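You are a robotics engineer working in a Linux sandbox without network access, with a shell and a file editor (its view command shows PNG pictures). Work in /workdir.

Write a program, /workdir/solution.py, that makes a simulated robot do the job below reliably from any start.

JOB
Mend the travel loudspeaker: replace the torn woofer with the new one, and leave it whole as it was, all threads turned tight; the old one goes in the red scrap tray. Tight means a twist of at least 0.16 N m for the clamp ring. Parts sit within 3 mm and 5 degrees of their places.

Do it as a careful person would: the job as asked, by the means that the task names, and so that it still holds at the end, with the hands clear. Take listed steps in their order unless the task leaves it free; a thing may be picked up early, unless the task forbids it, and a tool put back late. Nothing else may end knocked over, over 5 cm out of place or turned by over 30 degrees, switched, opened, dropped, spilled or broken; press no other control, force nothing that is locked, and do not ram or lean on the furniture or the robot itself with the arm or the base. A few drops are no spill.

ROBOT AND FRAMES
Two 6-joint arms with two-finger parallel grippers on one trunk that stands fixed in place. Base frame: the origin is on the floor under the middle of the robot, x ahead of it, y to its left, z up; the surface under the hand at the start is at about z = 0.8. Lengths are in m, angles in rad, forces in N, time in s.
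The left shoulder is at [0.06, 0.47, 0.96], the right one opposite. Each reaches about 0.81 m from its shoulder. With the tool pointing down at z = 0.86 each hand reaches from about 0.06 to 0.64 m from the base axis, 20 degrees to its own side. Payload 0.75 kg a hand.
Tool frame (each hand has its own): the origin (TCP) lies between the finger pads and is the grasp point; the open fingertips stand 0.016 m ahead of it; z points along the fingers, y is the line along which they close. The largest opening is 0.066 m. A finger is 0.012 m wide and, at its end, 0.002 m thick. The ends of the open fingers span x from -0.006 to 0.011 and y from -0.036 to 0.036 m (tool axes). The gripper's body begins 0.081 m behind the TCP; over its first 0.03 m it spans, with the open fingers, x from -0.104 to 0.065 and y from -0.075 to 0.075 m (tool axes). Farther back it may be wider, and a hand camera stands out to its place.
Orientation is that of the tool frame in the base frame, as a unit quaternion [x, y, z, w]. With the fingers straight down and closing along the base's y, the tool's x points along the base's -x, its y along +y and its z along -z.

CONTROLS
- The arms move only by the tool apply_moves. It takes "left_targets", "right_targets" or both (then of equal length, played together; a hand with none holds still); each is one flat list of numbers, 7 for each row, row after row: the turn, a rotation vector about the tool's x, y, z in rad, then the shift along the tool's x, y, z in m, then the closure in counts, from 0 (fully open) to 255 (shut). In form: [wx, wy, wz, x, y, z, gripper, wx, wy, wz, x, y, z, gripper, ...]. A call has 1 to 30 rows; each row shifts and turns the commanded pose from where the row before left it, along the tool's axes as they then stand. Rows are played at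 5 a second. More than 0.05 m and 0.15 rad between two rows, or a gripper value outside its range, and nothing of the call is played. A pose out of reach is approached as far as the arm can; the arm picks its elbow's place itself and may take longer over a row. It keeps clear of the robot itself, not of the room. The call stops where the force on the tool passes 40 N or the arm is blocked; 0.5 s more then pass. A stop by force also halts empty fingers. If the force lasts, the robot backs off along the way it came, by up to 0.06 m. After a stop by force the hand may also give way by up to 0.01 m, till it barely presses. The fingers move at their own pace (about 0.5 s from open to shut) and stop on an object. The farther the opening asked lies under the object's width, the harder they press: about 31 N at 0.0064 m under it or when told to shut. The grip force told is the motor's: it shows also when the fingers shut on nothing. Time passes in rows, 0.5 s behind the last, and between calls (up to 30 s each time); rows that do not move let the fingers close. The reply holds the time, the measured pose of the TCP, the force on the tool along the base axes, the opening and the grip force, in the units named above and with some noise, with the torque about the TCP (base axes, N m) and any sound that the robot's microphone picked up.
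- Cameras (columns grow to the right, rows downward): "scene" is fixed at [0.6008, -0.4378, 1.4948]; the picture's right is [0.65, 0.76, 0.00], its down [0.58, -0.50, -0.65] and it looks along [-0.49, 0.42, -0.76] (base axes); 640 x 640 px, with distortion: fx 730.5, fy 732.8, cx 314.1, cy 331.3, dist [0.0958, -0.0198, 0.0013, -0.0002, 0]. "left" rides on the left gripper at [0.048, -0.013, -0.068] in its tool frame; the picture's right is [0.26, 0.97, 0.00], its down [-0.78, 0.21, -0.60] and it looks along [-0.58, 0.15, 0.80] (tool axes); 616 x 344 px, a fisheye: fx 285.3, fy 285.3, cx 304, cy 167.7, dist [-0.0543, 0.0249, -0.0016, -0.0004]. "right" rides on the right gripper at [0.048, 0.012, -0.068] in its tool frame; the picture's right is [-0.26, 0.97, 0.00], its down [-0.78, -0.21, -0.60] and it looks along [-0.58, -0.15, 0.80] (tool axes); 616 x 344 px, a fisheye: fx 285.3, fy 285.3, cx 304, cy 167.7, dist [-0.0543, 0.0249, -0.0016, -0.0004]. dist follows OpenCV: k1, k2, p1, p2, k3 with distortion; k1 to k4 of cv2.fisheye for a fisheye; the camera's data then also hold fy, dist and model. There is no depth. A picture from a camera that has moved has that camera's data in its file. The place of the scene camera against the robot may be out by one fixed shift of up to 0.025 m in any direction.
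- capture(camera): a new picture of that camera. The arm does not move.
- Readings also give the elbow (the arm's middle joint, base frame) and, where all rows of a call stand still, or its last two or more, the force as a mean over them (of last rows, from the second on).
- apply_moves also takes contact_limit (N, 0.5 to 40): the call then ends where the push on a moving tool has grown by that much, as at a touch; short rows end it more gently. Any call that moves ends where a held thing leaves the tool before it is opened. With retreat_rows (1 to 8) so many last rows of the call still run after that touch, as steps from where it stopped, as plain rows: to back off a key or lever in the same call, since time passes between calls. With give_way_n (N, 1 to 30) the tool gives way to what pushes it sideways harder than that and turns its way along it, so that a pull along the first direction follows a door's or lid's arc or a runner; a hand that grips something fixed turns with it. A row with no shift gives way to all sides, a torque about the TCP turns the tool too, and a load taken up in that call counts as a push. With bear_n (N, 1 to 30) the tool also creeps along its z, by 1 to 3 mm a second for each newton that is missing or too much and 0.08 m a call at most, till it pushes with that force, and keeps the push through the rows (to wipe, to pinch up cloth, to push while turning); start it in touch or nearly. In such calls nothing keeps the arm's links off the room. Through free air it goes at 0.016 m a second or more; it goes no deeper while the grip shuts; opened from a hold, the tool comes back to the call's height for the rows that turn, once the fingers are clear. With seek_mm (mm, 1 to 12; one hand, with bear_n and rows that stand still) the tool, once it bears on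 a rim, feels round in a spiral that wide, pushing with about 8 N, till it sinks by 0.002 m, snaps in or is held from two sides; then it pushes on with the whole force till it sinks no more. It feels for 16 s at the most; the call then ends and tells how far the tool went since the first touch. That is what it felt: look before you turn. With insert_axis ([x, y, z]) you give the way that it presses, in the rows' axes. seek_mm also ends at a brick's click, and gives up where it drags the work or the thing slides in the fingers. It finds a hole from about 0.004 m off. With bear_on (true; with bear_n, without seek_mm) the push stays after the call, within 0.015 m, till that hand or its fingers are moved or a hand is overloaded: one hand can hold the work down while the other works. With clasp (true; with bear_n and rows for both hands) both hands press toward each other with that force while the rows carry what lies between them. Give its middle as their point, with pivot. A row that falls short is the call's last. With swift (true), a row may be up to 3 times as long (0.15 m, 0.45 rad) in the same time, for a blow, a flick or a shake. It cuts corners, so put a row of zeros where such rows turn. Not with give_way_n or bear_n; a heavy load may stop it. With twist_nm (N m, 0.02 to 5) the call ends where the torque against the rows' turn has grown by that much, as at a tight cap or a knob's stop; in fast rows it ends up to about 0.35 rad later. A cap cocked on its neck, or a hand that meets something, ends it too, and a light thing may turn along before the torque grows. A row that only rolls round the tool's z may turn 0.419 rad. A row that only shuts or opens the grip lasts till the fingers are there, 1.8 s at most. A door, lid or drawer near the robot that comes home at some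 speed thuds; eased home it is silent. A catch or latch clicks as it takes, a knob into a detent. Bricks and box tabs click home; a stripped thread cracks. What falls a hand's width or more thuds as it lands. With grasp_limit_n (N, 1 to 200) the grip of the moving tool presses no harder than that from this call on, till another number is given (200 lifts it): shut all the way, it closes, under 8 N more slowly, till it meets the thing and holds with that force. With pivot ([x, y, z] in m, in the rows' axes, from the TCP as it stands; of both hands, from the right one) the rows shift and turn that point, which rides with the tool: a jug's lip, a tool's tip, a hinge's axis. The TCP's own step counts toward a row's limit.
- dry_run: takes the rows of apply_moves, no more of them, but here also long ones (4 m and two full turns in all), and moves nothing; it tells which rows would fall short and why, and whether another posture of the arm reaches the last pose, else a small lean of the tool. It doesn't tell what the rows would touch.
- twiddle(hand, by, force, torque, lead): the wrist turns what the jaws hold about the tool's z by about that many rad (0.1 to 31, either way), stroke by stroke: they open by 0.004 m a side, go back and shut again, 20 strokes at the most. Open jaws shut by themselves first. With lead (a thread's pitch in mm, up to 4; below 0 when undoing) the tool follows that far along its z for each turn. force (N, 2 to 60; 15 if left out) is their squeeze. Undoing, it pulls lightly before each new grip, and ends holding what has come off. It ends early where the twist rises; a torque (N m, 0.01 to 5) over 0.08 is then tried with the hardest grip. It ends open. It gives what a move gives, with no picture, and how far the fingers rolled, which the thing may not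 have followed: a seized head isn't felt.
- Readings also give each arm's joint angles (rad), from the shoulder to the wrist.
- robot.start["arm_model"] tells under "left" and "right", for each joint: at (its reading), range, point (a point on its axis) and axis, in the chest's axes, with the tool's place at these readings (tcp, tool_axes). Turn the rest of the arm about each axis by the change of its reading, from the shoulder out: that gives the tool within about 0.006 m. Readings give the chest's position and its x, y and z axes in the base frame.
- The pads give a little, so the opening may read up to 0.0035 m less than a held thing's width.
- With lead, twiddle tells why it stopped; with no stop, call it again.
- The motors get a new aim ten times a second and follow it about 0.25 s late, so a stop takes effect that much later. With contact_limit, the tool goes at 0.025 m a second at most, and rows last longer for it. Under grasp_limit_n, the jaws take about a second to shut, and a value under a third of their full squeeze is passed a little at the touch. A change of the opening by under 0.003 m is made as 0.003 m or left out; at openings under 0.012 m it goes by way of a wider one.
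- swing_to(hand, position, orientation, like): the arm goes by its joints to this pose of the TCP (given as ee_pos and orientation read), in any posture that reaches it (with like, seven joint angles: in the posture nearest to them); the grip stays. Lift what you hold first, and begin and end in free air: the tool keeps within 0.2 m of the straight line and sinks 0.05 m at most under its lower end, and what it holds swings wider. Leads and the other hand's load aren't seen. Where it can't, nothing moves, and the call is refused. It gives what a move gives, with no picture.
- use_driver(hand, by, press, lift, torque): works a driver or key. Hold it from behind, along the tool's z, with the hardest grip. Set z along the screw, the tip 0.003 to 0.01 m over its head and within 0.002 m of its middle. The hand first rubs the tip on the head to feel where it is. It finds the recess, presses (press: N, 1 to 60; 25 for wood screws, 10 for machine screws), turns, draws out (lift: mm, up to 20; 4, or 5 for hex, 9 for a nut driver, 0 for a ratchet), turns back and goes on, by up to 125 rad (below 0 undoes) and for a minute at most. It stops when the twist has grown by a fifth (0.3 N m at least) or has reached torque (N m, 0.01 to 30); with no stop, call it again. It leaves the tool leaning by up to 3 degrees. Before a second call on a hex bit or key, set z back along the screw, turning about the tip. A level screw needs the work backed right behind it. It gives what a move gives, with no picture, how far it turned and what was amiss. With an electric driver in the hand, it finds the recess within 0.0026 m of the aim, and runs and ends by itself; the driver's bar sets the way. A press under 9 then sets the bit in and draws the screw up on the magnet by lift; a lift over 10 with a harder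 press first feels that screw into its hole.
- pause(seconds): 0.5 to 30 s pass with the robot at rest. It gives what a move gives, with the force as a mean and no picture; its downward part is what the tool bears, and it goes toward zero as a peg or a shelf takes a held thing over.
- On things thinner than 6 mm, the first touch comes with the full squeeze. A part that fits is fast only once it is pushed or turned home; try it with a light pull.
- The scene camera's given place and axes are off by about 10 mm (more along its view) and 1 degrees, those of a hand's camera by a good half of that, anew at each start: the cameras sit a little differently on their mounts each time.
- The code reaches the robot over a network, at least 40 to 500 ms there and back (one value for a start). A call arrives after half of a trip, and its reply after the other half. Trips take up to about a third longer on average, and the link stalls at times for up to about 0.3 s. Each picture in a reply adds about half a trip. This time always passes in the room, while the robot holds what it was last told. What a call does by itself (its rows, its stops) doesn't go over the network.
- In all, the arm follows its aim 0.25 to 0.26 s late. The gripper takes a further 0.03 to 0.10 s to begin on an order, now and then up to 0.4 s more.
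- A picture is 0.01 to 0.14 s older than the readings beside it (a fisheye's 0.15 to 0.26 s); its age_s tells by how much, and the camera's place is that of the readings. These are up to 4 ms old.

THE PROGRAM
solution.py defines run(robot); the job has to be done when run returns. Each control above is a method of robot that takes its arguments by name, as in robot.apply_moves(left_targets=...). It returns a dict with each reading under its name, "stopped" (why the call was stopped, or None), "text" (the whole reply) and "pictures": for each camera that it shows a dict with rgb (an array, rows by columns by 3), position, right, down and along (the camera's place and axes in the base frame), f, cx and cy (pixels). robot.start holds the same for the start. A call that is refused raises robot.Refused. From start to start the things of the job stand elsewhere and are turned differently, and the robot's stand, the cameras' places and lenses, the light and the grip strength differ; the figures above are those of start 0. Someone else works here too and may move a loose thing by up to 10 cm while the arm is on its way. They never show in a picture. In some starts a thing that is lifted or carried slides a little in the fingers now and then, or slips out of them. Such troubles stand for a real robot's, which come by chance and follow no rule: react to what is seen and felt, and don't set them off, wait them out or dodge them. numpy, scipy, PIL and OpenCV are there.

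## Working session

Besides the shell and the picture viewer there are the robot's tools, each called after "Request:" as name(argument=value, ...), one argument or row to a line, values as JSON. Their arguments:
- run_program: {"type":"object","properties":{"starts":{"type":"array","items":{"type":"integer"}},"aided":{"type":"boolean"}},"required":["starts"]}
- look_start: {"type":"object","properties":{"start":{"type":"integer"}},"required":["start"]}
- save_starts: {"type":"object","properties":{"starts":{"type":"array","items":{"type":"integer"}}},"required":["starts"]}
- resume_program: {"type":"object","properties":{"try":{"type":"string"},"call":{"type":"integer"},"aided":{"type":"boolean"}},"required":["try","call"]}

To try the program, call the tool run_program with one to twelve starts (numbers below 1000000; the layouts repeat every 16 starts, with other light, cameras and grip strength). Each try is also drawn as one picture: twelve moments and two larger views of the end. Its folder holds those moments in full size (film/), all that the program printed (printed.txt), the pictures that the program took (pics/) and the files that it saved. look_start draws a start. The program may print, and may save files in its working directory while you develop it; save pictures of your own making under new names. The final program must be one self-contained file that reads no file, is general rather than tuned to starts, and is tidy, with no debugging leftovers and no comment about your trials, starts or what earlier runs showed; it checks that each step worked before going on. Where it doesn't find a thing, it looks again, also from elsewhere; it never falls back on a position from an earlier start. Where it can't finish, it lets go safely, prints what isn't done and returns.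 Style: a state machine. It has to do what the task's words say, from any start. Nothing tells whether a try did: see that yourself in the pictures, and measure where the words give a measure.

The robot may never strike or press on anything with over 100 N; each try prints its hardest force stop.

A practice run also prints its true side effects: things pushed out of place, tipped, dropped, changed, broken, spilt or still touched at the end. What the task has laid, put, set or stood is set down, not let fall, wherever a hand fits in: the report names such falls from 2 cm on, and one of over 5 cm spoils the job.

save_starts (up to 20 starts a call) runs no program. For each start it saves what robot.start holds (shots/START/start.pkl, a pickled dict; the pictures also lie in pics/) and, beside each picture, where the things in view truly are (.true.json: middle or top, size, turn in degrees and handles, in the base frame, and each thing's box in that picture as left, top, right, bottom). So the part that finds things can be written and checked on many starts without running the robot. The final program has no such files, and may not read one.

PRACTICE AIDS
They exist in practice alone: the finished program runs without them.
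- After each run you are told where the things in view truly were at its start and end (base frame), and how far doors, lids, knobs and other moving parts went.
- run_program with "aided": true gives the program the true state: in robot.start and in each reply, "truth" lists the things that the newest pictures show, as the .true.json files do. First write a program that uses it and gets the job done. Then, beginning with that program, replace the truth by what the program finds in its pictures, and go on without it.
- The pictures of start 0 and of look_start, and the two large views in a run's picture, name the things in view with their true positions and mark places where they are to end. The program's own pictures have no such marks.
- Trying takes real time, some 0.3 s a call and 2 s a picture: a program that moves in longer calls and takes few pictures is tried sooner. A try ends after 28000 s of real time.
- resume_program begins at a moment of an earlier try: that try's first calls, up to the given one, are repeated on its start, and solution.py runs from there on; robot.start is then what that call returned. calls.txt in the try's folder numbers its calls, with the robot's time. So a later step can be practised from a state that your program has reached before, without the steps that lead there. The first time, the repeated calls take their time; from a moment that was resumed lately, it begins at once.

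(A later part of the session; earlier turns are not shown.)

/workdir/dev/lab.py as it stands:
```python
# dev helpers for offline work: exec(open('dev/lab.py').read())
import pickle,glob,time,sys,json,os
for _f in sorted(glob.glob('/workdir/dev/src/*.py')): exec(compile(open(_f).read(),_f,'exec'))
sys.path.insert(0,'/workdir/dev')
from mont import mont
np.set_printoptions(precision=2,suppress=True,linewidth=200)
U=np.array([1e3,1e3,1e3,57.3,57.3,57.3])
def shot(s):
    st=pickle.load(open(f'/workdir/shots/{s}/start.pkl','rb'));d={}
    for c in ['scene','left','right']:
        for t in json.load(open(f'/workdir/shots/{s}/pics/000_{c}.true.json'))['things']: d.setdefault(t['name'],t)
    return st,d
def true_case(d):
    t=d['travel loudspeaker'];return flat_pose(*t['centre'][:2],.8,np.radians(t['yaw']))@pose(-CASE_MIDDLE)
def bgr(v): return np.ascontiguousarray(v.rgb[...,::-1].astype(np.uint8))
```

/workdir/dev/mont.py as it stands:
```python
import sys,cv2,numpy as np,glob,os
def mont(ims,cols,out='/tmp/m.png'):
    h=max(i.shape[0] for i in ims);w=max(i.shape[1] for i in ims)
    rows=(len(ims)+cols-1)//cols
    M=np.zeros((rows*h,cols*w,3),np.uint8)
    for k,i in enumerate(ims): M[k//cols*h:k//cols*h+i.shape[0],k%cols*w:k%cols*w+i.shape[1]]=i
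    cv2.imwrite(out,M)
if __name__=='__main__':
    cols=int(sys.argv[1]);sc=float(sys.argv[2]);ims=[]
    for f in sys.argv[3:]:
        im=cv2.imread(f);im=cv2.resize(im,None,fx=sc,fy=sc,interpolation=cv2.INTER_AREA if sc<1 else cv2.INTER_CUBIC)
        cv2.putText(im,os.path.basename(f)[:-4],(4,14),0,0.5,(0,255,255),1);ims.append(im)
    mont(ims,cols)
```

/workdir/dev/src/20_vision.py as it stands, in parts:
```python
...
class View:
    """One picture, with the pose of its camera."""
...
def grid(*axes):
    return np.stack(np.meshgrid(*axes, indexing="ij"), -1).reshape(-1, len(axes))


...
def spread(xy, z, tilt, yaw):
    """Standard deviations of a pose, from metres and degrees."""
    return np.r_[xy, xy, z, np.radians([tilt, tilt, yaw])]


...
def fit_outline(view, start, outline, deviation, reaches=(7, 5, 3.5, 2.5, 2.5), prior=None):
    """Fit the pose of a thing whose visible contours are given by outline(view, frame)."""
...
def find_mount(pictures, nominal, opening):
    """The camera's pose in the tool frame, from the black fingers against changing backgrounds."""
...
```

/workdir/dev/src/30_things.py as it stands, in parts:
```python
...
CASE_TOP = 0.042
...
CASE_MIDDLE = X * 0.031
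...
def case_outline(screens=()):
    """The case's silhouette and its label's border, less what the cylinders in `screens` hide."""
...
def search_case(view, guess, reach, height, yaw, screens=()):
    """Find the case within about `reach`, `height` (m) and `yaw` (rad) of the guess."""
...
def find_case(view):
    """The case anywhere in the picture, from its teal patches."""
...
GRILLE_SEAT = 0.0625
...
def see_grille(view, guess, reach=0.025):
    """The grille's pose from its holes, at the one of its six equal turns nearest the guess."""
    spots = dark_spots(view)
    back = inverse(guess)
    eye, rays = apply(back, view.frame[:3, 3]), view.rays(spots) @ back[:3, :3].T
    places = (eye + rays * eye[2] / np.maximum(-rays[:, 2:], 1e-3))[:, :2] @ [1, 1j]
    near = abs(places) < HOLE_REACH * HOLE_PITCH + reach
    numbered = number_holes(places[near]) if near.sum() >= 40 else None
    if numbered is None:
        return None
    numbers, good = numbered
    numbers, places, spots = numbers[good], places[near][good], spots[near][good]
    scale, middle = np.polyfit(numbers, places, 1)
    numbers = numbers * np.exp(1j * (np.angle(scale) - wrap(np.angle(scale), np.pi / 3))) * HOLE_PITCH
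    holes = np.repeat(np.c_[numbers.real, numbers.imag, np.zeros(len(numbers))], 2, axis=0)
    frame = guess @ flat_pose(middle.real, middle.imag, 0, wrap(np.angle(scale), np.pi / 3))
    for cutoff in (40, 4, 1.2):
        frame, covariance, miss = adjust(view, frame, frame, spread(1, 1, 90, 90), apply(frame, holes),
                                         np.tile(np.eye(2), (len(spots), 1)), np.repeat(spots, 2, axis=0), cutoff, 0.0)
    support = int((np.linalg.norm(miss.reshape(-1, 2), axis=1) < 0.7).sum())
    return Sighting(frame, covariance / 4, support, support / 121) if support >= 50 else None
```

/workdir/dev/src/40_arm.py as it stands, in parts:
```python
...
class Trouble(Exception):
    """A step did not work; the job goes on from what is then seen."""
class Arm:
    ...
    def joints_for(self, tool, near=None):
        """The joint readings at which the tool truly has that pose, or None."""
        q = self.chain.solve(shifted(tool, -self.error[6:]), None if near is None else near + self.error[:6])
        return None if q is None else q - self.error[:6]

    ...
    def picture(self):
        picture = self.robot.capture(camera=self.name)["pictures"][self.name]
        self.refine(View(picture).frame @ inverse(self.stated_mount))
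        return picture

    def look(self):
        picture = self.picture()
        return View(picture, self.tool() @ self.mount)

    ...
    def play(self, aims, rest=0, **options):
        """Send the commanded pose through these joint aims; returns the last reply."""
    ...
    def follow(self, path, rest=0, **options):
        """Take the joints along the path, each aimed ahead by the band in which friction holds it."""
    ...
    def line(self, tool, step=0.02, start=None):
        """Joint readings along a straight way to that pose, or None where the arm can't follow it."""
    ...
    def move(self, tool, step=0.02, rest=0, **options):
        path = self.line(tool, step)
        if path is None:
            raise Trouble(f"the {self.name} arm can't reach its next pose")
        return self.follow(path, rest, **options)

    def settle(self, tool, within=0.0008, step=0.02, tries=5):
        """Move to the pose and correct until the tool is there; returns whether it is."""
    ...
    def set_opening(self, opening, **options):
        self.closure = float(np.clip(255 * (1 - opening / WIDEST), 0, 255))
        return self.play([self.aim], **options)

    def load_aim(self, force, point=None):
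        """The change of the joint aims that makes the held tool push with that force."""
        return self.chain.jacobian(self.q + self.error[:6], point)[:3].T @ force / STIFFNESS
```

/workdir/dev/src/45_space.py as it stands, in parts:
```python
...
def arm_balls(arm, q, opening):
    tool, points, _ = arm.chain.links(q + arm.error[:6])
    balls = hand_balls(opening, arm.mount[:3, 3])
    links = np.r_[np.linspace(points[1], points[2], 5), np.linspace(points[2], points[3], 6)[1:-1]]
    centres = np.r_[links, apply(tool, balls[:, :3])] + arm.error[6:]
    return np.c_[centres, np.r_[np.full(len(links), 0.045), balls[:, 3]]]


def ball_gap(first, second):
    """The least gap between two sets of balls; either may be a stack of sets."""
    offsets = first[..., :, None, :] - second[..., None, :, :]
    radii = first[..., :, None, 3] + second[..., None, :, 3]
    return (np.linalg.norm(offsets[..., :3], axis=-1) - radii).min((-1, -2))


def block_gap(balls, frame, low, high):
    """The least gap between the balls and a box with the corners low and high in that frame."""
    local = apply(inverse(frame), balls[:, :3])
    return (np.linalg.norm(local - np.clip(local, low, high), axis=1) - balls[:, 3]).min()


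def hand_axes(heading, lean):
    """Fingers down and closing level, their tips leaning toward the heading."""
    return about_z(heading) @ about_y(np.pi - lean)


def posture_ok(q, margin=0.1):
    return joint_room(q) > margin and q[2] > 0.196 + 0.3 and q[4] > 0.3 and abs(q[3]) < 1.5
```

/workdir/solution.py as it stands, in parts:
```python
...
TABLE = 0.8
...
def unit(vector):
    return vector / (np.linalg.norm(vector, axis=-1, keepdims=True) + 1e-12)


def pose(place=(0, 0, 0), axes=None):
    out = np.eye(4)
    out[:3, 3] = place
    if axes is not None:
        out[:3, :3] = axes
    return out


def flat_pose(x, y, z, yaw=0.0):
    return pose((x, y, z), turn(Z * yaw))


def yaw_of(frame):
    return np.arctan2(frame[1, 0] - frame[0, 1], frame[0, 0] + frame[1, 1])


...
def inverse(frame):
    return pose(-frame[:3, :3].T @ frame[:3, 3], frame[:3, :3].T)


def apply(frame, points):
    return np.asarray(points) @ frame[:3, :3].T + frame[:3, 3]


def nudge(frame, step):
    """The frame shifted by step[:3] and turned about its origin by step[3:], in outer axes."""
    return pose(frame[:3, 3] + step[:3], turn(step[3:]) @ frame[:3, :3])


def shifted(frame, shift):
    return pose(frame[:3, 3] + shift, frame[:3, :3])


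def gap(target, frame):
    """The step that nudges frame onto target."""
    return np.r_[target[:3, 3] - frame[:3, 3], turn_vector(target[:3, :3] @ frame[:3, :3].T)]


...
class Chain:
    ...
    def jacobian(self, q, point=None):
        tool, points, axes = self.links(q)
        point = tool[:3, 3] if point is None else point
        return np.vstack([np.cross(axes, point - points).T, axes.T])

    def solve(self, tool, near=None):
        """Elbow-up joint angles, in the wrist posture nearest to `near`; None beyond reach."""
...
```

```bash
cd /workdir; sed -i 's|covariance / 4, support, support / 121|covariance / 16, support, support / 121|' dev/src/30_things.py
cat > dev/src/50_cell.py <<'E'


# ---------------------------------------------------------------- the two arms at the bench

PARKED = np.array([0.0, -0.35, 2.0, 0.0, 1.3, 0.0])
FREE_HEIGHT = TABLE + 0.085         # above everything on the near part of the bench
TIP = np.array([0.0037, 0.0, 0.016])
ERROR_SPREAD = np.r_[np.radians([2.5, 1.0, 1.5, 3.5, 3.5, 3.0]), 0.004, 0.004, 0.003]


class Cell:
    """Both arms, and one Kalman filter over their reading errors and the case's place."""

    def __init__(self, robot):
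        self.robot = robot
        self.left, self.right = self.arms = [Arm(robot, name, robot.start) for name in ("left", "right")]
        self.left.other, self.right.other = self.right, self.left
        self.case = None
        self.doubt = np.diag(np.r_[ERROR_SPREAD, ERROR_SPREAD, 0.02, 0.02, 0.05] ** 2)

    def case_may_have_moved(self, distance=0.02):
        self.doubt[18:, 18:] += np.diag([distance, distance, distance * 8]) ** 2

    def learn(self, arm, seen):
        """Take in a sighting of the case; returns the case's pose as that arm now places it."""
        in_tool = inverse(arm.tool()) @ seen.frame
        first = 9 * self.arms.index(arm)
        rows = np.zeros((6, 21))
        rows[:, first:first + 6] = -arm.chain.jacobian(arm.q + arm.error[:6], seen.frame[:3, 3])
        rows[:3, first + 6:first + 9] = -np.eye(3)
        rows[[0, 1, 5], [18, 19, 20]] = 1
        noise = seen.covariance + np.diag(spread(0.0005, 0.0005, 0.2, 0.25) ** 2)
        self.doubt[first:first + 9, first:first + 9] += np.diag((0.03 * ERROR_SPREAD) ** 2)
        miss = gap(seen.frame, self.case)
        if miss @ np.linalg.solve(rows @ self.doubt @ rows.T + noise, miss) > 30:
            self.case_may_have_moved(0.05)
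        total = rows @ self.doubt @ rows.T + noise
        if miss @ np.linalg.solve(total, miss) < 40:
            gain = self.doubt @ rows.T @ np.linalg.inv(total)
            change = gain @ miss
            self.doubt = self.doubt - gain @ rows @ self.doubt
            self.left.error, self.right.error = self.left.error + change[:9], self.right.error + change[9:18]
            self.case = nudge(self.case, np.array([*change[18:20], 0, 0, 0, change[20]]))
        return arm.tool() @ in_tool

    def route(self, arm, goal, below=0.0):
        """A way through the joints that stays as high as its ends; `below` is what hangs under the hand."""
        def lowest(q):
            balls = arm_balls(arm, q, arm.opening)
            return (balls[:, 2] - balls[:, 3]).min()

        way = gap(arm.tool(goal), arm.tool())
        count = int(max(abs(goal - arm.q).max() / 0.11, np.linalg.norm(way[:3]) / 0.03)) + 1
        floor = min(lowest(arm.q), lowest(goal), FREE_HEIGHT + below)
        path = np.linspace(arm.q, goal, count + 1)[1:]
        for q in path[:-1]:
            for _ in range(3):
                q[1] -= max(0.0, floor - lowest(q)) / 0.4
        return list(path)

    def arms_gap(self, arm, path):
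        other = arm_balls(arm.other, arm.other.q, arm.other.opening)
        return ball_gap(np.array([arm_balls(arm, q, arm.opening) for q in path]), other).min()

    def travel(self, arm, goal, below=0.0, make_room=True):
        """Through free air to these joint readings; the other arm makes room if it has to."""
        path = self.route(arm, goal, below)
        if self.arms_gap(arm, path) < (0.03 if make_room else 0.0):
            if not make_room:
                raise Trouble("the hands are in each other's way")
            self.park(arm.other)
        reply = arm.follow(path, rest=1)
        if reply["stopped"] or abs(arm.q - goal).max() > 0.12:
            raise Trouble(f"the {arm.name} arm did not get through: {reply['stopped']}")

    def rise(self, arm, height=FREE_HEIGHT):
        """Bring the fingertips up to that height, drawing the hand in where the arm is stretched."""
        tool = arm.tool()
        missing = height - apply(tool, TIP)[2]
        inward = unit((arm.chain.shoulder - tool[:3, 3]) * [1, 1, 0])
        for share in (0, 0.25, 0.5, 1) if missing > 0.004 else ():
            path = arm.line(shifted(tool, (Z + inward * share) * missing))
            if path is not None and path[-1][2] > 0.196 + 0.2 * (share < 1):
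                arm.follow(path)
                return

    def park(self, arm):
        goal = np.r_[PARKED[:5], np.clip(arm.q[5], -1.5, 1.5)]
        if abs(arm.q - goal).max() > 0.1:
            self.rise(arm)
            drawn_in = np.r_[arm.q[0], goal[1:]]
            ways = [self.route(arm, goal), self.route(arm, drawn_in) + list(np.linspace(drawn_in, goal, 10)[1:])]
            arm.follow(max(ways, key=lambda way: min(self.arms_gap(arm, way), 0.03)))

    def viewpoints(self, arm, point, distance):
        """Joint readings at which the camera sees the point between the fingertips, with how steeply."""
        camera = arm.mount[:3, 3]
        sight = unit(TIP + X * 0.008 - camera)
        for heading, lean in grid(np.radians(np.arange(0, 360, 20)), np.radians([-35, -20, -5, 10, 25, 40])):
            axes = hand_axes(heading, lean)
            q = arm.joints_for(pose(point - axes @ (camera + sight * distance), axes))
            if posture_ok(q, 0.15):
                balls = arm_balls(arm, q, WIDEST)
                if (balls[:, 2] - balls[:, 3]).min() > FREE_HEIGHT:
                    yield q, np.arccos(-(axes @ sight)[2])

    def go_and_look(self, arm, point, distance, unlike=()):
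        """Look at the point from nearby, from a posture that differs from those in `unlike`."""
        def cost(choice):
            q, slant = choice
            same = sum(max(0.0, 1 - np.linalg.norm((q - used) * [1, 1, 1, 1.2, 1.2, 0.6])) for used in unlike)
            return slant ** 2 + 0.25 * abs(q - arm.q).max() + 0.1 * abs(q[3]) + 3 * same

        for farther in (1.0, 1.25, 1.6, 2.0):
            choices = list(self.viewpoints(arm, point, distance * farther))
            if choices:
                self.rise(arm)
                self.travel(arm, min(choices, key=cost)[0])
                return arm.look()
        return None

    def sight_case(self, arm, view, grille_on=False, screens=(), reach=0.0):
        """Measure the case in this view; returns its pose as that arm places it, or None."""
        start, deviation = self.case, spread(0.004, 0.003, 1.0, 3)
        if reach:
            start, deviation = search_case(view, start, reach, min(reach, 0.024), 8 * reach, screens), spread(0.01, 0.01, 4, 6)
        seen = fit_outline(view, start, case_outline(screens), deviation)
        if not seen or seen.support < 45 or seen.share < 0.4:
            return None
        grille = see_grille(view, seen.frame @ pose(Z * GRILLE_SEAT), 0.012) if grille_on else None
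        if grille:
            foot = grille.frame @ pose(-Z * GRILLE_SEAT)
            foot = foot @ flat_pose(0, 0, 0, yaw_of(inverse(foot) @ seen.frame))
            tilt = np.degrees(np.sqrt(grille.covariance[3, 3] + grille.covariance[4, 4]))
            firm = fit_outline(view, foot, case_outline(screens), spread(0.0003, 0.0003, tilt, 3), (3.5, 2.5))
            if firm and firm.support > 0.8 * seen.support:
                seen = firm
        return self.learn(arm, seen)
E
cat > dev/footer.py <<'E'


# ---- development logging only
import pickle as _pickle, time as _time, traceback as _tb
np.set_printoptions(precision=1, suppress=True, linewidth=220)
_U = np.array([1e3, 1e3, 1e3, 57.3, 57.3, 57.3])
_dbg = open('dbg.txt', 'w'); _LOG = []; _NOW = {'truth': {}, 'n': 0, 'pic': 0, 't': 0}
def D(*a): print(f"[{_NOW['n']} p{_NOW['pic']} t{_NOW['t']:.0f}]", *a, file=_dbg, flush=True)
def TR():
    T = _NOW['truth']
    return ' | '.join(f"{n.split()[-1 if n[0] in 'trc' and 'woofer' not in n else 0]} {np.round(np.array(T[n]['centre']) * 1e3).astype(int)} y{T[n]['yaw']:.0f} t{T[n]['tilt']}" for n in ('travel loudspeaker', 'round grille', 'clamp ring', 'torn woofer', 'new woofer') if n in T)
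class _Proxy:
    def __init__(s, r): s.r = r; s.start = r.start; s.Refused = r.Refused; s.note(r.start)
    def note(s, rep):
        if rep.get('truth'): _NOW['truth'] = {t['name']: t for t in rep['truth'] if 'centre' in t}
    def __getattr__(s, m):
        def call(**k):
            rep = getattr(s.r, m)(**k); _NOW['n'] += 1; s.note(rep); _NOW['t'] = rep.get('t', _NOW['t'])
            if m == 'capture': _NOW['pic'] += 1
            small = {a: b for a, b in rep.items() if a != 'pictures'}
            small['pictures'] = {c: {a: b for a, b in p.items() if a != 'rgb'} for c, p in rep.get('pictures', {}).items()}
            _LOG.append((m, k, small))
            odd = [l for l in rep['text'].split('\n') if not l.startswith(('left_', 'right_', 'chest', 't:', 'taken')) and 'joints allow' not in l]
            if odd: D('  >>', m, odd)
            return rep
        return call
_VIEWS = []
_look = Arm.look
def _look2(s):
    v = _look(s); _VIEWS.append((_NOW['pic'], s.name, v.frame, s.tool(), s.opening, _NOW['truth'])); return v
Arm.look = _look2
_learn = Cell.learn
def _learn2(s, arm, seen):
    m = gap(seen.frame, s.case); r = _learn(s, arm, seen)
    D('learn', arm.name, seen.support, round(seen.share, 2), 'miss', m * _U, 'rest', gap(r, s.case) * _U, 'case', s.case[:2, 3] * 1e3, round(np.degrees(yaw_of(s.case)), 1), 'err', np.degrees(arm.error[:6]), arm.error[6:] * 1e3); return r
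Cell.learn = _learn2
_settle = Arm.settle
def _settle2(s, tool, *a, **k):
    n = _NOW['n']; r = _settle(s, tool, *a, **k); D('settle', s.name, _NOW['n'] - n, r, gap(s.tool(), tool) * _U); return r
Arm.settle = _settle2
_run = run
def run(robot):
    try: _run(_Proxy(robot))
    except Exception: D(_tb.format_exc()); raise
    finally: _pickle.dump((_LOG, _VIEWS), open('log.pkl', 'wb'))
E
cat > dev/build.sh <<'E'
#!/bin/bash
# build.sh            -> final (no footer);  build.sh dbg -> with footer;  build.sh dev/eN.py -> experiment + footer
cd /workdir
if [ -z "$1" ]; then cat dev/src/*.py > solution.py
elif [ "$1" = dbg ]; then cat dev/src/*.py dev/footer.py > solution.py
else cat dev/src/*.py "$@" dev/footer.py > solution.py; fi
python3 -m py_compile solution.py
E
chmod +x dev/build.sh
cat > dev/exp_common.py <<'E'


PAD = np.array([0.003, 0.0, 0.007])
def survey(c):
    c.case = find_case(View(c.robot.start['pictures']['scene'])).frame
    c.case = flat_pose(*c.case[:2, 3], TABLE, yaw_of(c.case))
    for arm in c.arms:
        views = []; used = []; pics = [c.robot.start['pictures'][arm.name]]
        for d in (0.22, 0.19, 0.17):
            c.go_and_look(arm, apply(c.case, CASE_MIDDLE + Z * 0.04), d, used); used.append(arm.q.copy())
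            pics.append(arm.picture())
            if len(used) == 1:
                arm.mount = find_mount(pics, arm.stated_mount, arm.opening); D('mount', gap(arm.mount, arm.stated_mount) * _U)
            v = View(pics[-1], arm.tool() @ arm.mount)
            r = c.sight_case(arm, v, True, reach=0.045 if len(used) == 1 else 0.015)
            if r is None: D('not seen')
def at(point, axes, local): return pose(point - axes @ local, axes)
def plan_pull(c, puller):
    holder = puller.other; top = apply(c.case, Z * 0.054); spot = apply(c.case, [0.046, 0.002, CASE_TOP]); A = []; B = []
    for heading, lean in grid(np.radians(np.arange(0, 360, 15)), np.radians([-60, -45, -30, -15, 0, 15, 30, 45, 60])):
        axes = hand_axes(heading, lean)
        q = puller.joints_for(at(top, axes, PAD))
        if abs(lean) < 0.8 and posture_ok(q) and posture_ok(puller.joints_for(at(top + Z * 0.04, axes, PAD))):
            A.append((axes, arm_balls(puller, q, WIDEST), lean ** 2 + 0.1 * abs(q[3]), heading, lean))
        q = holder.joints_for(at(spot, axes, TIP))
        if posture_ok(q) and posture_ok(holder.joints_for(at(spot + Z * 0.04, axes, TIP))):
            b = arm_balls(holder, q, 0.0)
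            if (b[:, 2] - b[:, 3]).min() > TABLE + 0.03 and block_gap(b[:-4], c.case, [-.035, -.031, 0], [.097, .031, .042]) > 0.002:
                B.append((axes, b, 0.5 * lean ** 2 + 0.1 * abs(q[3]), heading, lean))
    G = np.array([ball_gap(a[1], np.array([b[1] for b in B])) for a in A])
    cost = np.array([a[2] for a in A])[:, None] + np.array([b[2] for b in B]) + 60 * np.clip(0.022 - G, 0, None)
    i, j = np.unravel_index(cost.argmin(), cost.shape); D('plan', np.degrees(A[i][3:]), np.degrees(B[j][3:]), G[i, j] * 1e3, len(A), len(B))
    return A[i][0], B[j][0]
def st(arm, tag=''):
    D(tag, arm.name, arm.tool()[:3, 3] * 1e3, 'lag', (arm.q - arm.aim - arm.sag(arm.q)) * 1e3, 'F', arm.force, 'T', (arm.torque*100), 'w', round(arm.opening * 1e3, 1))
E
cat > dev/e5.py <<'E'
def run(robot):
    c = Cell(robot); survey(c); P, H = c.left, c.right
    a, b = plan_pull(c, P)
    c.travel(H, H.joints_for(at(apply(c.case, [0.046, 0.002, 0.09]), b, TIP)))
    S = c.sight_case(H, H.look(), True)
    S = c.case if S is None else S
    H.set_opening(0.0)
    H.settle(at(apply(S, [0.046, 0.002, CASE_TOP + 0.008]), b, TIP), 0.0015); st(H)
    H.move(at(apply(S, [0.046, 0.002, CASE_TOP - 0.002]), b, TIP)); st(H)
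    for i in range(4):
        H.play([H.aim + H.load_aim(-Z * 5)], rest=2); st(H, 'press')
    robot.capture(camera='scene'); D(TR())
    c.travel(P, P.joints_for(at(apply(c.case, Z * 0.09), a, PAD)), make_room=False)
    S = c.sight_case(P, P.look(), True)
    P.settle(at(apply(S, Z * 0.076), a, PAD), 0.001)
    S = c.sight_case(P, P.look(), True)
    P.settle(at(apply(S, Z * 0.054), a, PAD), 0.001); P.look()
    P.set_opening(0.0); st(P, 'shut'); P.look(); z0 = P.tool()[2, 3]
    for i in range(12):
        P.play([P.aim + P.load_aim(Z * 3)], rest=2); st(P, 'pull'); st(H); P.look(); D(TR())
        if P.tool()[2, 3] > z0 + 0.012: break
    P.move(shifted(P.tool(), Z * 0.03)); P.look(); robot.capture(camera='scene')
E
dev/build.sh dev/exp_common.py dev/e5.py
```

```text
(no output)
```

Request:
run_program(
  starts=[12],
  aided=true,
)

```text
start 12: the program ran to its end; ended at 98 s after 79 calls; force stops 1, the hardest at 41 N; side effects: ts case is still touched; ts grille is still touched; picture: runs/006_start12/film.png
truly, at the start (base frame, m): travel loudspeaker middle [0.349, -0.016, 0.824], turned -83.0 degrees; new woofer middle [0.248, 0.019, 0.812], turned 157.0 degrees; clamp ring middle [0.345, 0.015, 0.851], turned -83.0 degrees; round grille middle [0.345, 0.015, 0.852], turned -83.0 degrees; torn woofer middle [0.345, 0.015, 0.843], turned -83.0 degrees; red scrap tray top [0.34, 0.14, 0.804], turned -87.0 degrees; scrap tray middle [0.34, 0.14, 0.812], turned -87.0 degrees; index card middle [0.59, 0.165, 0.801], turned 0.0 degrees; rubber stamp middle [0.695, 0.135, 0.833], turned -90.0 degrees; fault note middle [0.66, 0.02, 0.802], turned -82.0 degrees; bottom cover middle [0.651, -0.1, 0.802], turned -88.0 degrees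; ink pad middle [0.75, 0.195, 0.805], turned -90.0 degrees
truly, at the end (base frame, m): travel loudspeaker middle [0.353, -0.018, 0.824], turned -85.0 degrees; new woofer middle [0.248, 0.019, 0.812], turned 157.0 degrees; clamp ring middle [0.351, 0.013, 0.851], turned -85.0 degrees; round grille middle [0.35, 0.009, 0.894], turned -82.0 degrees; torn woofer middle [0.35, 0.013, 0.843], turned -85.0 degrees; red scrap tray top [0.34, 0.14, 0.804], turned -87.0 degrees; scrap tray middle [0.34, 0.14, 0.812], turned -87.0 degrees; index card middle [0.59, 0.165, 0.801], turned 0.0 degrees; bottom cover middle [0.651, -0.1, 0.802], turned -88.0 degrees; fault note middle [0.66, 0.02, 0.802], turned -82.0 degrees; screw tray middle [0.6, -0.405, 0.804], turned -90.0 degrees
```

```bash
cd /workdir; cut -c1-230 $(ls -d runs/*_start12 | tail -1)/dbg.txt
```

```text
[4 p2 t6] mount [ 7.2  0.8 -7.4 -0.5 -0.  -0.3]
[4 p2 t6] learn left 209 1.0 miss [16.5  7.4  1.4  1.5  2.   1.9] rest [-0.2 -0.1  0.3  0.   0.  -0. ] case [340.1   8.4] -82.9 err [-1.5 -0.  -0.1  0.8 -2.   1. ] [-0.7  0.3 -0.3]
[7 p4 t10] learn left 200 1.0 miss [-0.7  0.1  0.2 -0.4  0.4  0. ] rest [-0.2  0.1  0.1 -0.   0.1  0. ] case [344.   11.6] -83.4 err [-1.1  0.1 -0.5  1.  -1.5  1.8] [-0.8  0.2 -0.6]
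[10 p6 t13] learn left 206 0.99 miss [ 0.4  0.   0.  -0.1  0.1  0. ] rest [ 0.1 -0.  -0.  -0.   0.1  0. ] case [344.4  12. ] -83.4 err [-1.1  0.1 -0.5  1.  -1.5  1.9] [-0.8  0.2 -0.7]
[14 p8 t22] mount [-2.8 -2.4 -3.6 -0.3 -0.4  0. ]
[14 p8 t22] learn right 189 0.94 miss [-0.4 14.   2.5  1.7  0.3 -1.2] rest [ 0.  -0.1  0.2 -0.   0.  -0. ] case [345.   12.8] -83.4 err [-0.2 -0.1  0.1 -1.2  1.4 -0.9] [-0.  -0.4  0.1]
[17 p10 t25] learn right 175 0.89 miss [ 1.1 -0.9  0.9 -0.1 -0.4 -0.1] rest [ 0.1 -0.1  0.3 -0.1 -0.1  0. ] case [343.6  11.6] -83.6 err [-0.1 -0.3  0.2 -1.2  1.8 -0.6] [ 0.  -0.1 -1.9]
[20 p12 t32] learn right 201 0.96 miss [-0.4  0.6 -0.4  0.1 -0.  -0. ] rest [-0.   0.1 -0.1  0.  -0.  -0. ] case [343.5  11.2] -83.5 err [-0.2 -0.4  0.3 -1.2  1.9 -0.8] [ 0.1  0.2 -2.1]
[20 p12 t32] plan [135. -30.] [255. -30.] 23.56874866890929 114 130
[22 p13 t38] learn right 191 1.0 miss [ 0.5 -0.9 -0.2 -0.   0.1 -0.1] rest [ 0.1 -0.2  0.   0.   0.1 -0. ] case [343.8  11.4] -83.5 err [-0.1 -0.3  0.1 -1.3  2.  -0.7] [ 0.   0.2 -2.3]
[28 p13 t45] settle right 5 False [-0.1 -0.5 -2.3 -0.2  0.1 -0.2]
[28 p13 t45]  right [348.1 -45.6 859.7] lag [  4.3   4.8  -2.6 -13.5  -3.6  13.8] F [-0.7  0.2 -2.1] T [ 8. -5. -4.] w 0.0
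[29 p13 t46]  right [348.5 -43.6 856.9] lag [  1.  -41.9 -14.3   9.1   3.6 -10.9] F [-1.8 -2.5  7.4] T [-9. 15.  9.] w 0.0
[30 p13 t47] press right [348.6 -43.5 856.5] lag [  2.8 -60.1 -18.7   6.5  -7.3   1.1] F [-2.4 -3.7 20.3] T [-4. 15.  5.] w 0.0
[31 p13 t48] press right [348.6 -43.6 856.5] lag [  2.6 -78.4 -23.8  11.1 -13.7   0.5] F [-2.  -0.7 22.9] T [17. -8. -3.] w 0.0
[32 p13 t49] press right [348.5 -43.5 856.3] lag [  3.7 -97.  -28.4  12.6 -22.6   0.1] F [-1.2 -1.6 28.3] T [ 23. -16.  -4.] w 0.0
[33 p13 t51] press right [348.4 -43.7 856.3] lag [   2.5 -115.1  -34.2   21.6  -26.2   -4.5] F [-0.6  0.4 32.8] T [ 26. -17.  -5.] w 0.0
[34 p14 t51] loudspeaker [349 -16 824] y-83 t0 | grille [345  15 852] y-83 t0 | ring [345  15 851] y-83 t0 | torn [345  15 843] y-83 t0 | new [248  19 812] y157 t0
[38 p15 t66] learn left 126 0.63 miss [-0.5 -0.2 -0.6 -0.5  0.3 -0. ] rest [-0.1 -0.  -0.3 -0.3  0.2  0. ] case [345.2  11.5] -83.7 err [-1.   0.2 -0.6  1.1 -1.3  2.3] [-0.9 -0.7 -0.1]
[43 p15 t71] settle left 5 False [ 1.3 -0.5  1.6  0.2 -0.  -0.2]
[44 p16 t71] learn left 116 0.62 miss [-0.1  0.1 -0.2 -0.   0.1  0. ] rest [-0.   0.  -0.1 -0.   0.   0. ] case [345.3  11.5] -83.7 err [-1.   0.2 -0.7  1.1 -1.3  2.3] [-0.9 -0.7 -0.1]
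[49 p16 t77] settle left 5 False [ 0.   1.9 -0.4  0.1  0.2  0.1]
[51 p17 t79] shut left [340.3  17.1 857.9] lag [  1.2 -41.3  -8.7  12.4   4.8  -6.1] F [-0.6  3.4  3.4] T [ -2. -18.  -8.] w 56.6
[53 p18 t80] pull left [340.3  17.  857.9] lag [  1.5 -29.8  -5.7   8.4   9.2  -0.1] F [-3.2  5.5  1. ] T [ 11. -20.   4.] w 56.6
[53 p18 t80]  right [349.9 -43.7 856.2] lag [   1.3 -114.1  -35.7   24.7  -23.6   -4.7] F [-0.4 -1.5 37.2] T [20. -3. -5.] w 0.0
[54 p19 t80] loudspeaker [349 -16 824] y-83 t0 | grille [345  15 852] y-83 t0 | ring [345  15 851] y-83 t0 | torn [345  15 843] y-83 t0 | new [248  19 812] y157 t0
[55 p19 t82] pull left [340.2  17.  857.9] lag [  1.3 -18.6  -2.1   7.   13.4  -0.6] F [-2.5  5.5 -3.6] T [-2.  1. -6.] w 56.6
[55 p19 t82]  right [349.9 -43.7 856.2] lag [   1.3 -114.1  -35.7   24.7  -23.6   -4.7] F [-0.3 -2.  38.8] T [21. -1.  0.] w 0.0
[56 p20 t82] loudspeaker [349 -16 824] y-83 t0 | grille [345  15 852] y-83 t0 | ring [345  15 851] y-83 t0 | torn [345  15 843] y-83 t0 | new [248  19 812] y157 t0
[57 p20 t83] pull left [340.1  17.  857.9] lag [ 0.4 -6.8  0.4  8.2 20.  -3.4] F [-0.9  3.5 -9.4] T [ -8.   0. -13.] w 56.6
[57 p20 t83]  right [349.8 -43.6 856.2] lag [   1.7 -114.   -35.7   24.4  -23.7   -4.2] F [-1.1 -3.2 38.4] T [20. -3.  3.] w 0.0
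[58 p21 t83] loudspeaker [349 -16 824] y-83 t0 | grille [345  15 852] y-83 t0 | ring [345  15 851] y-83 t0 | torn [345  15 843] y-83 t0 | new [248  19 812] y157 t0
[59 p21 t84] pull left [340.3  16.7 857.7] lag [ 0.6  5.   4.8  7.6 20.2 -4.5] F [-3.3  6.3 -3.9] T [35.  2. 13.] w 56.6
[59 p21 t84]  right [350.  -43.8 856.2] lag [   1.  -114.1  -35.6   24.9  -23.5   -5.2] F [-0.3 -0.9 37.6] T [19.  0.  0.] w 0.0
[60 p22 t84] loudspeaker [349 -16 824] y-83 t0 | grille [345  15 852] y-83 t0 | ring [345  15 851] y-83 t0 | torn [345  15 843] y-83 t0 | new [248  19 812] y157 t0
[61 p22 t86]   >> apply_moves ['heard: pop']
[61 p22 t86] pull left [340.9  15.7 860.7] lag [ 2.2 11.4  7.8 -1.5 20.3  3.3] F [-5.1  9.7 -2.8] T [17.  9.  0.] w 56.6
[61 p22 t86]  right [350.1 -43.9 856.1] lag [   1.5 -114.   -35.8   20.1  -23.8   -0.9] F [-2.6 -0.4 37.8] T [23. -6. -4.] w 0.0
[62 p23 t86] loudspeaker [349 -16 824] y-83 t0 | grille [346  14 856] y-83 t0 | ring [345  15 851] y-83 t0 | torn [345  15 843] y-83 t0 | new [248  19 812] y157 t0
[63 p23 t87] pull left [340.9  15.3 861.7] lag [ 0.6 21.  11.7  5.8 24.  -9. ] F [-6.   9.8 -6.9] T [12.  9. -1.] w 56.6
[63 p23 t87]  right [350.1 -43.9 856.1] lag [   0.7 -114.   -35.5   25.5  -23.6   -6.1] F [-0.9 -2.3 39.3] T [19. -7. -3.] w 0.0
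[64 p24 t87] loudspeaker [349 -16 824] y-83 t0 | grille [346  14 856] y-83 t1 | ring [346  15 851] y-83 t0 | torn [345  15 843] y-83 t0 | new [248  19 812] y157 t0
[65 p24 t89] pull left [341.5  15.1 862.9] lag [ -0.3  30.2  16.5  15.   25.5 -19.8] F [-6.9  9.  -9.4] T [14. 10.  8.] w 56.6
[65 p24 t89]  right [350.4 -44.1 855.9] lag [  -0.2 -113.5  -35.5   26.6  -23.7   -7.9] F [ 0.7 -0.4 38.1] T [16.  0. -5.] w 0.0
[66 p25 t89] loudspeaker [350 -16 824] y-84 t0 | grille [347  14 858] y-82 t2 | ring [346  15 851] y-84 t0 | torn [346  15 844] y-83 t0 | new [248  19 812] y157 t0
[67 p25 t90] pull left [342.5  14.9 864.3] lag [  2.1  39.7  19.4   9.3  27.5 -16.4] F [-5.  10.5 -9.3] T [14. 12.  4.] w 56.6
[67 p25 t90]  right [350.8 -44.4 855.9] lag [  -0.4 -113.7  -35.5   22.2  -24.3   -3. ] F [ 0.5 -1.7 38.3] T [17.  2. -4.] w 0.0
[68 p26 t90] loudspeaker [350 -16 824] y-84 t0 | grille [348  14 859] y-82 t3 | ring [347  15 851] y-84 t0 | torn [347  14 844] y-84 t0 | new [248  19 812] y157 t0
[69 p26 t91] pull left [342.8  14.7 865.2] lag [  2.3  49.5  23.4  10.3  29.9 -12. ] F [ -5.3  12.1 -11.8] T [20.  6.  1.] w 56.6
[69 p26 t91]  right [351.2 -44.6 855.9] lag [  -1.4 -113.4  -35.9   22.9  -23.7   -4.4] F [ 1.2 -0.7 36.9] T [16. -2. -5.] w 0.0
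[70 p27 t91] loudspeaker [351 -16 824] y-85 t0 | grille [348  14 860] y-82 t4 | ring [348  14 851] y-85 t0 | torn [348  14 844] y-84 t0 | new [248  19 812] y157 t0
[71 p27 t93]   >> apply_moves ['stops so far: 1, the hardest at 41 N', 'stopped in row 3 (right hand): the force on the tool passed its limit at 41 N (the readings are from after the stop); the commanded pose is now the measured o
[71 p27 t93] pull left [345.1  14.9 867.6] lag [ 0.  0. -0.  0.  0.  0.] F [ 0.8 -0.6  2.1] T [13.  0.  0.] w 56.6
[71 p27 t93]  right [350.2 -43.7 857.1] lag [   0.7 -115.8  -35.8   25.4  -23.3   -8.6] F [0.5 1.  0.3] T [-7.  7.  8.] w 0.0
[72 p28 t93] loudspeaker [353 -17 824] y-85 t0 | grille [350  13 862] y-82 t5 | ring [350  14 851] y-85 t0 | torn [349  14 843] y-84 t0 | new [248  19 812] y157 t0
[73 p28 t94]   >> apply_moves ['stops so far: 1, the hardest at 41 N']
[73 p28 t94] pull left [344.9  14.8 867.9] lag [-2.3 11.6  2.2  7.8  8.1 -9. ] F [-1.2  3.8 -1.8] T [-2.  1.  0.] w 56.6
[73 p28 t94]  right [350.4 -43.8 857. ] lag [   0.2 -115.5  -35.9   26.1  -23.2   -9.7] F [ 0.1 -0.2  0. ] T [-9.  3.  6.] w 0.0
[74 p29 t94] loudspeaker [353 -17 824] y-85 t0 | grille [350  13 862] y-82 t5 | ring [350  14 851] y-85 t0 | torn [349  14 843] y-84 t0 | new [248  19 812] y157 t0
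[75 p29 t96]   >> apply_moves ['stops so far: 1, the hardest at 41 N']
[75 p29 t96] pull left [344.8  14.6 868.1] lag [-1.9 22.4  6.5  3.3 10.3 -6.2] F [-0.6  1.9 -1.9] T [ 3. -2.  5.] w 56.6
[75 p29 t96]  right [350.5 -43.9 856.9] lag [  -0.1 -115.3  -35.8   26.7  -23.4  -10.5] F [0.2 0.5 0.6] T [-4.  6.  2.] w 0.0
[76 p30 t96] loudspeaker [353 -17 824] y-85 t0 | grille [350  13 863] y-82 t5 | ring [350  14 851] y-85 t0 | torn [349  14 844] y-84 t0 | new [248  19 812] y157 t0
[77 p30 t97]   >> apply_moves ['stops so far: 1, the hardest at 41 N']
```

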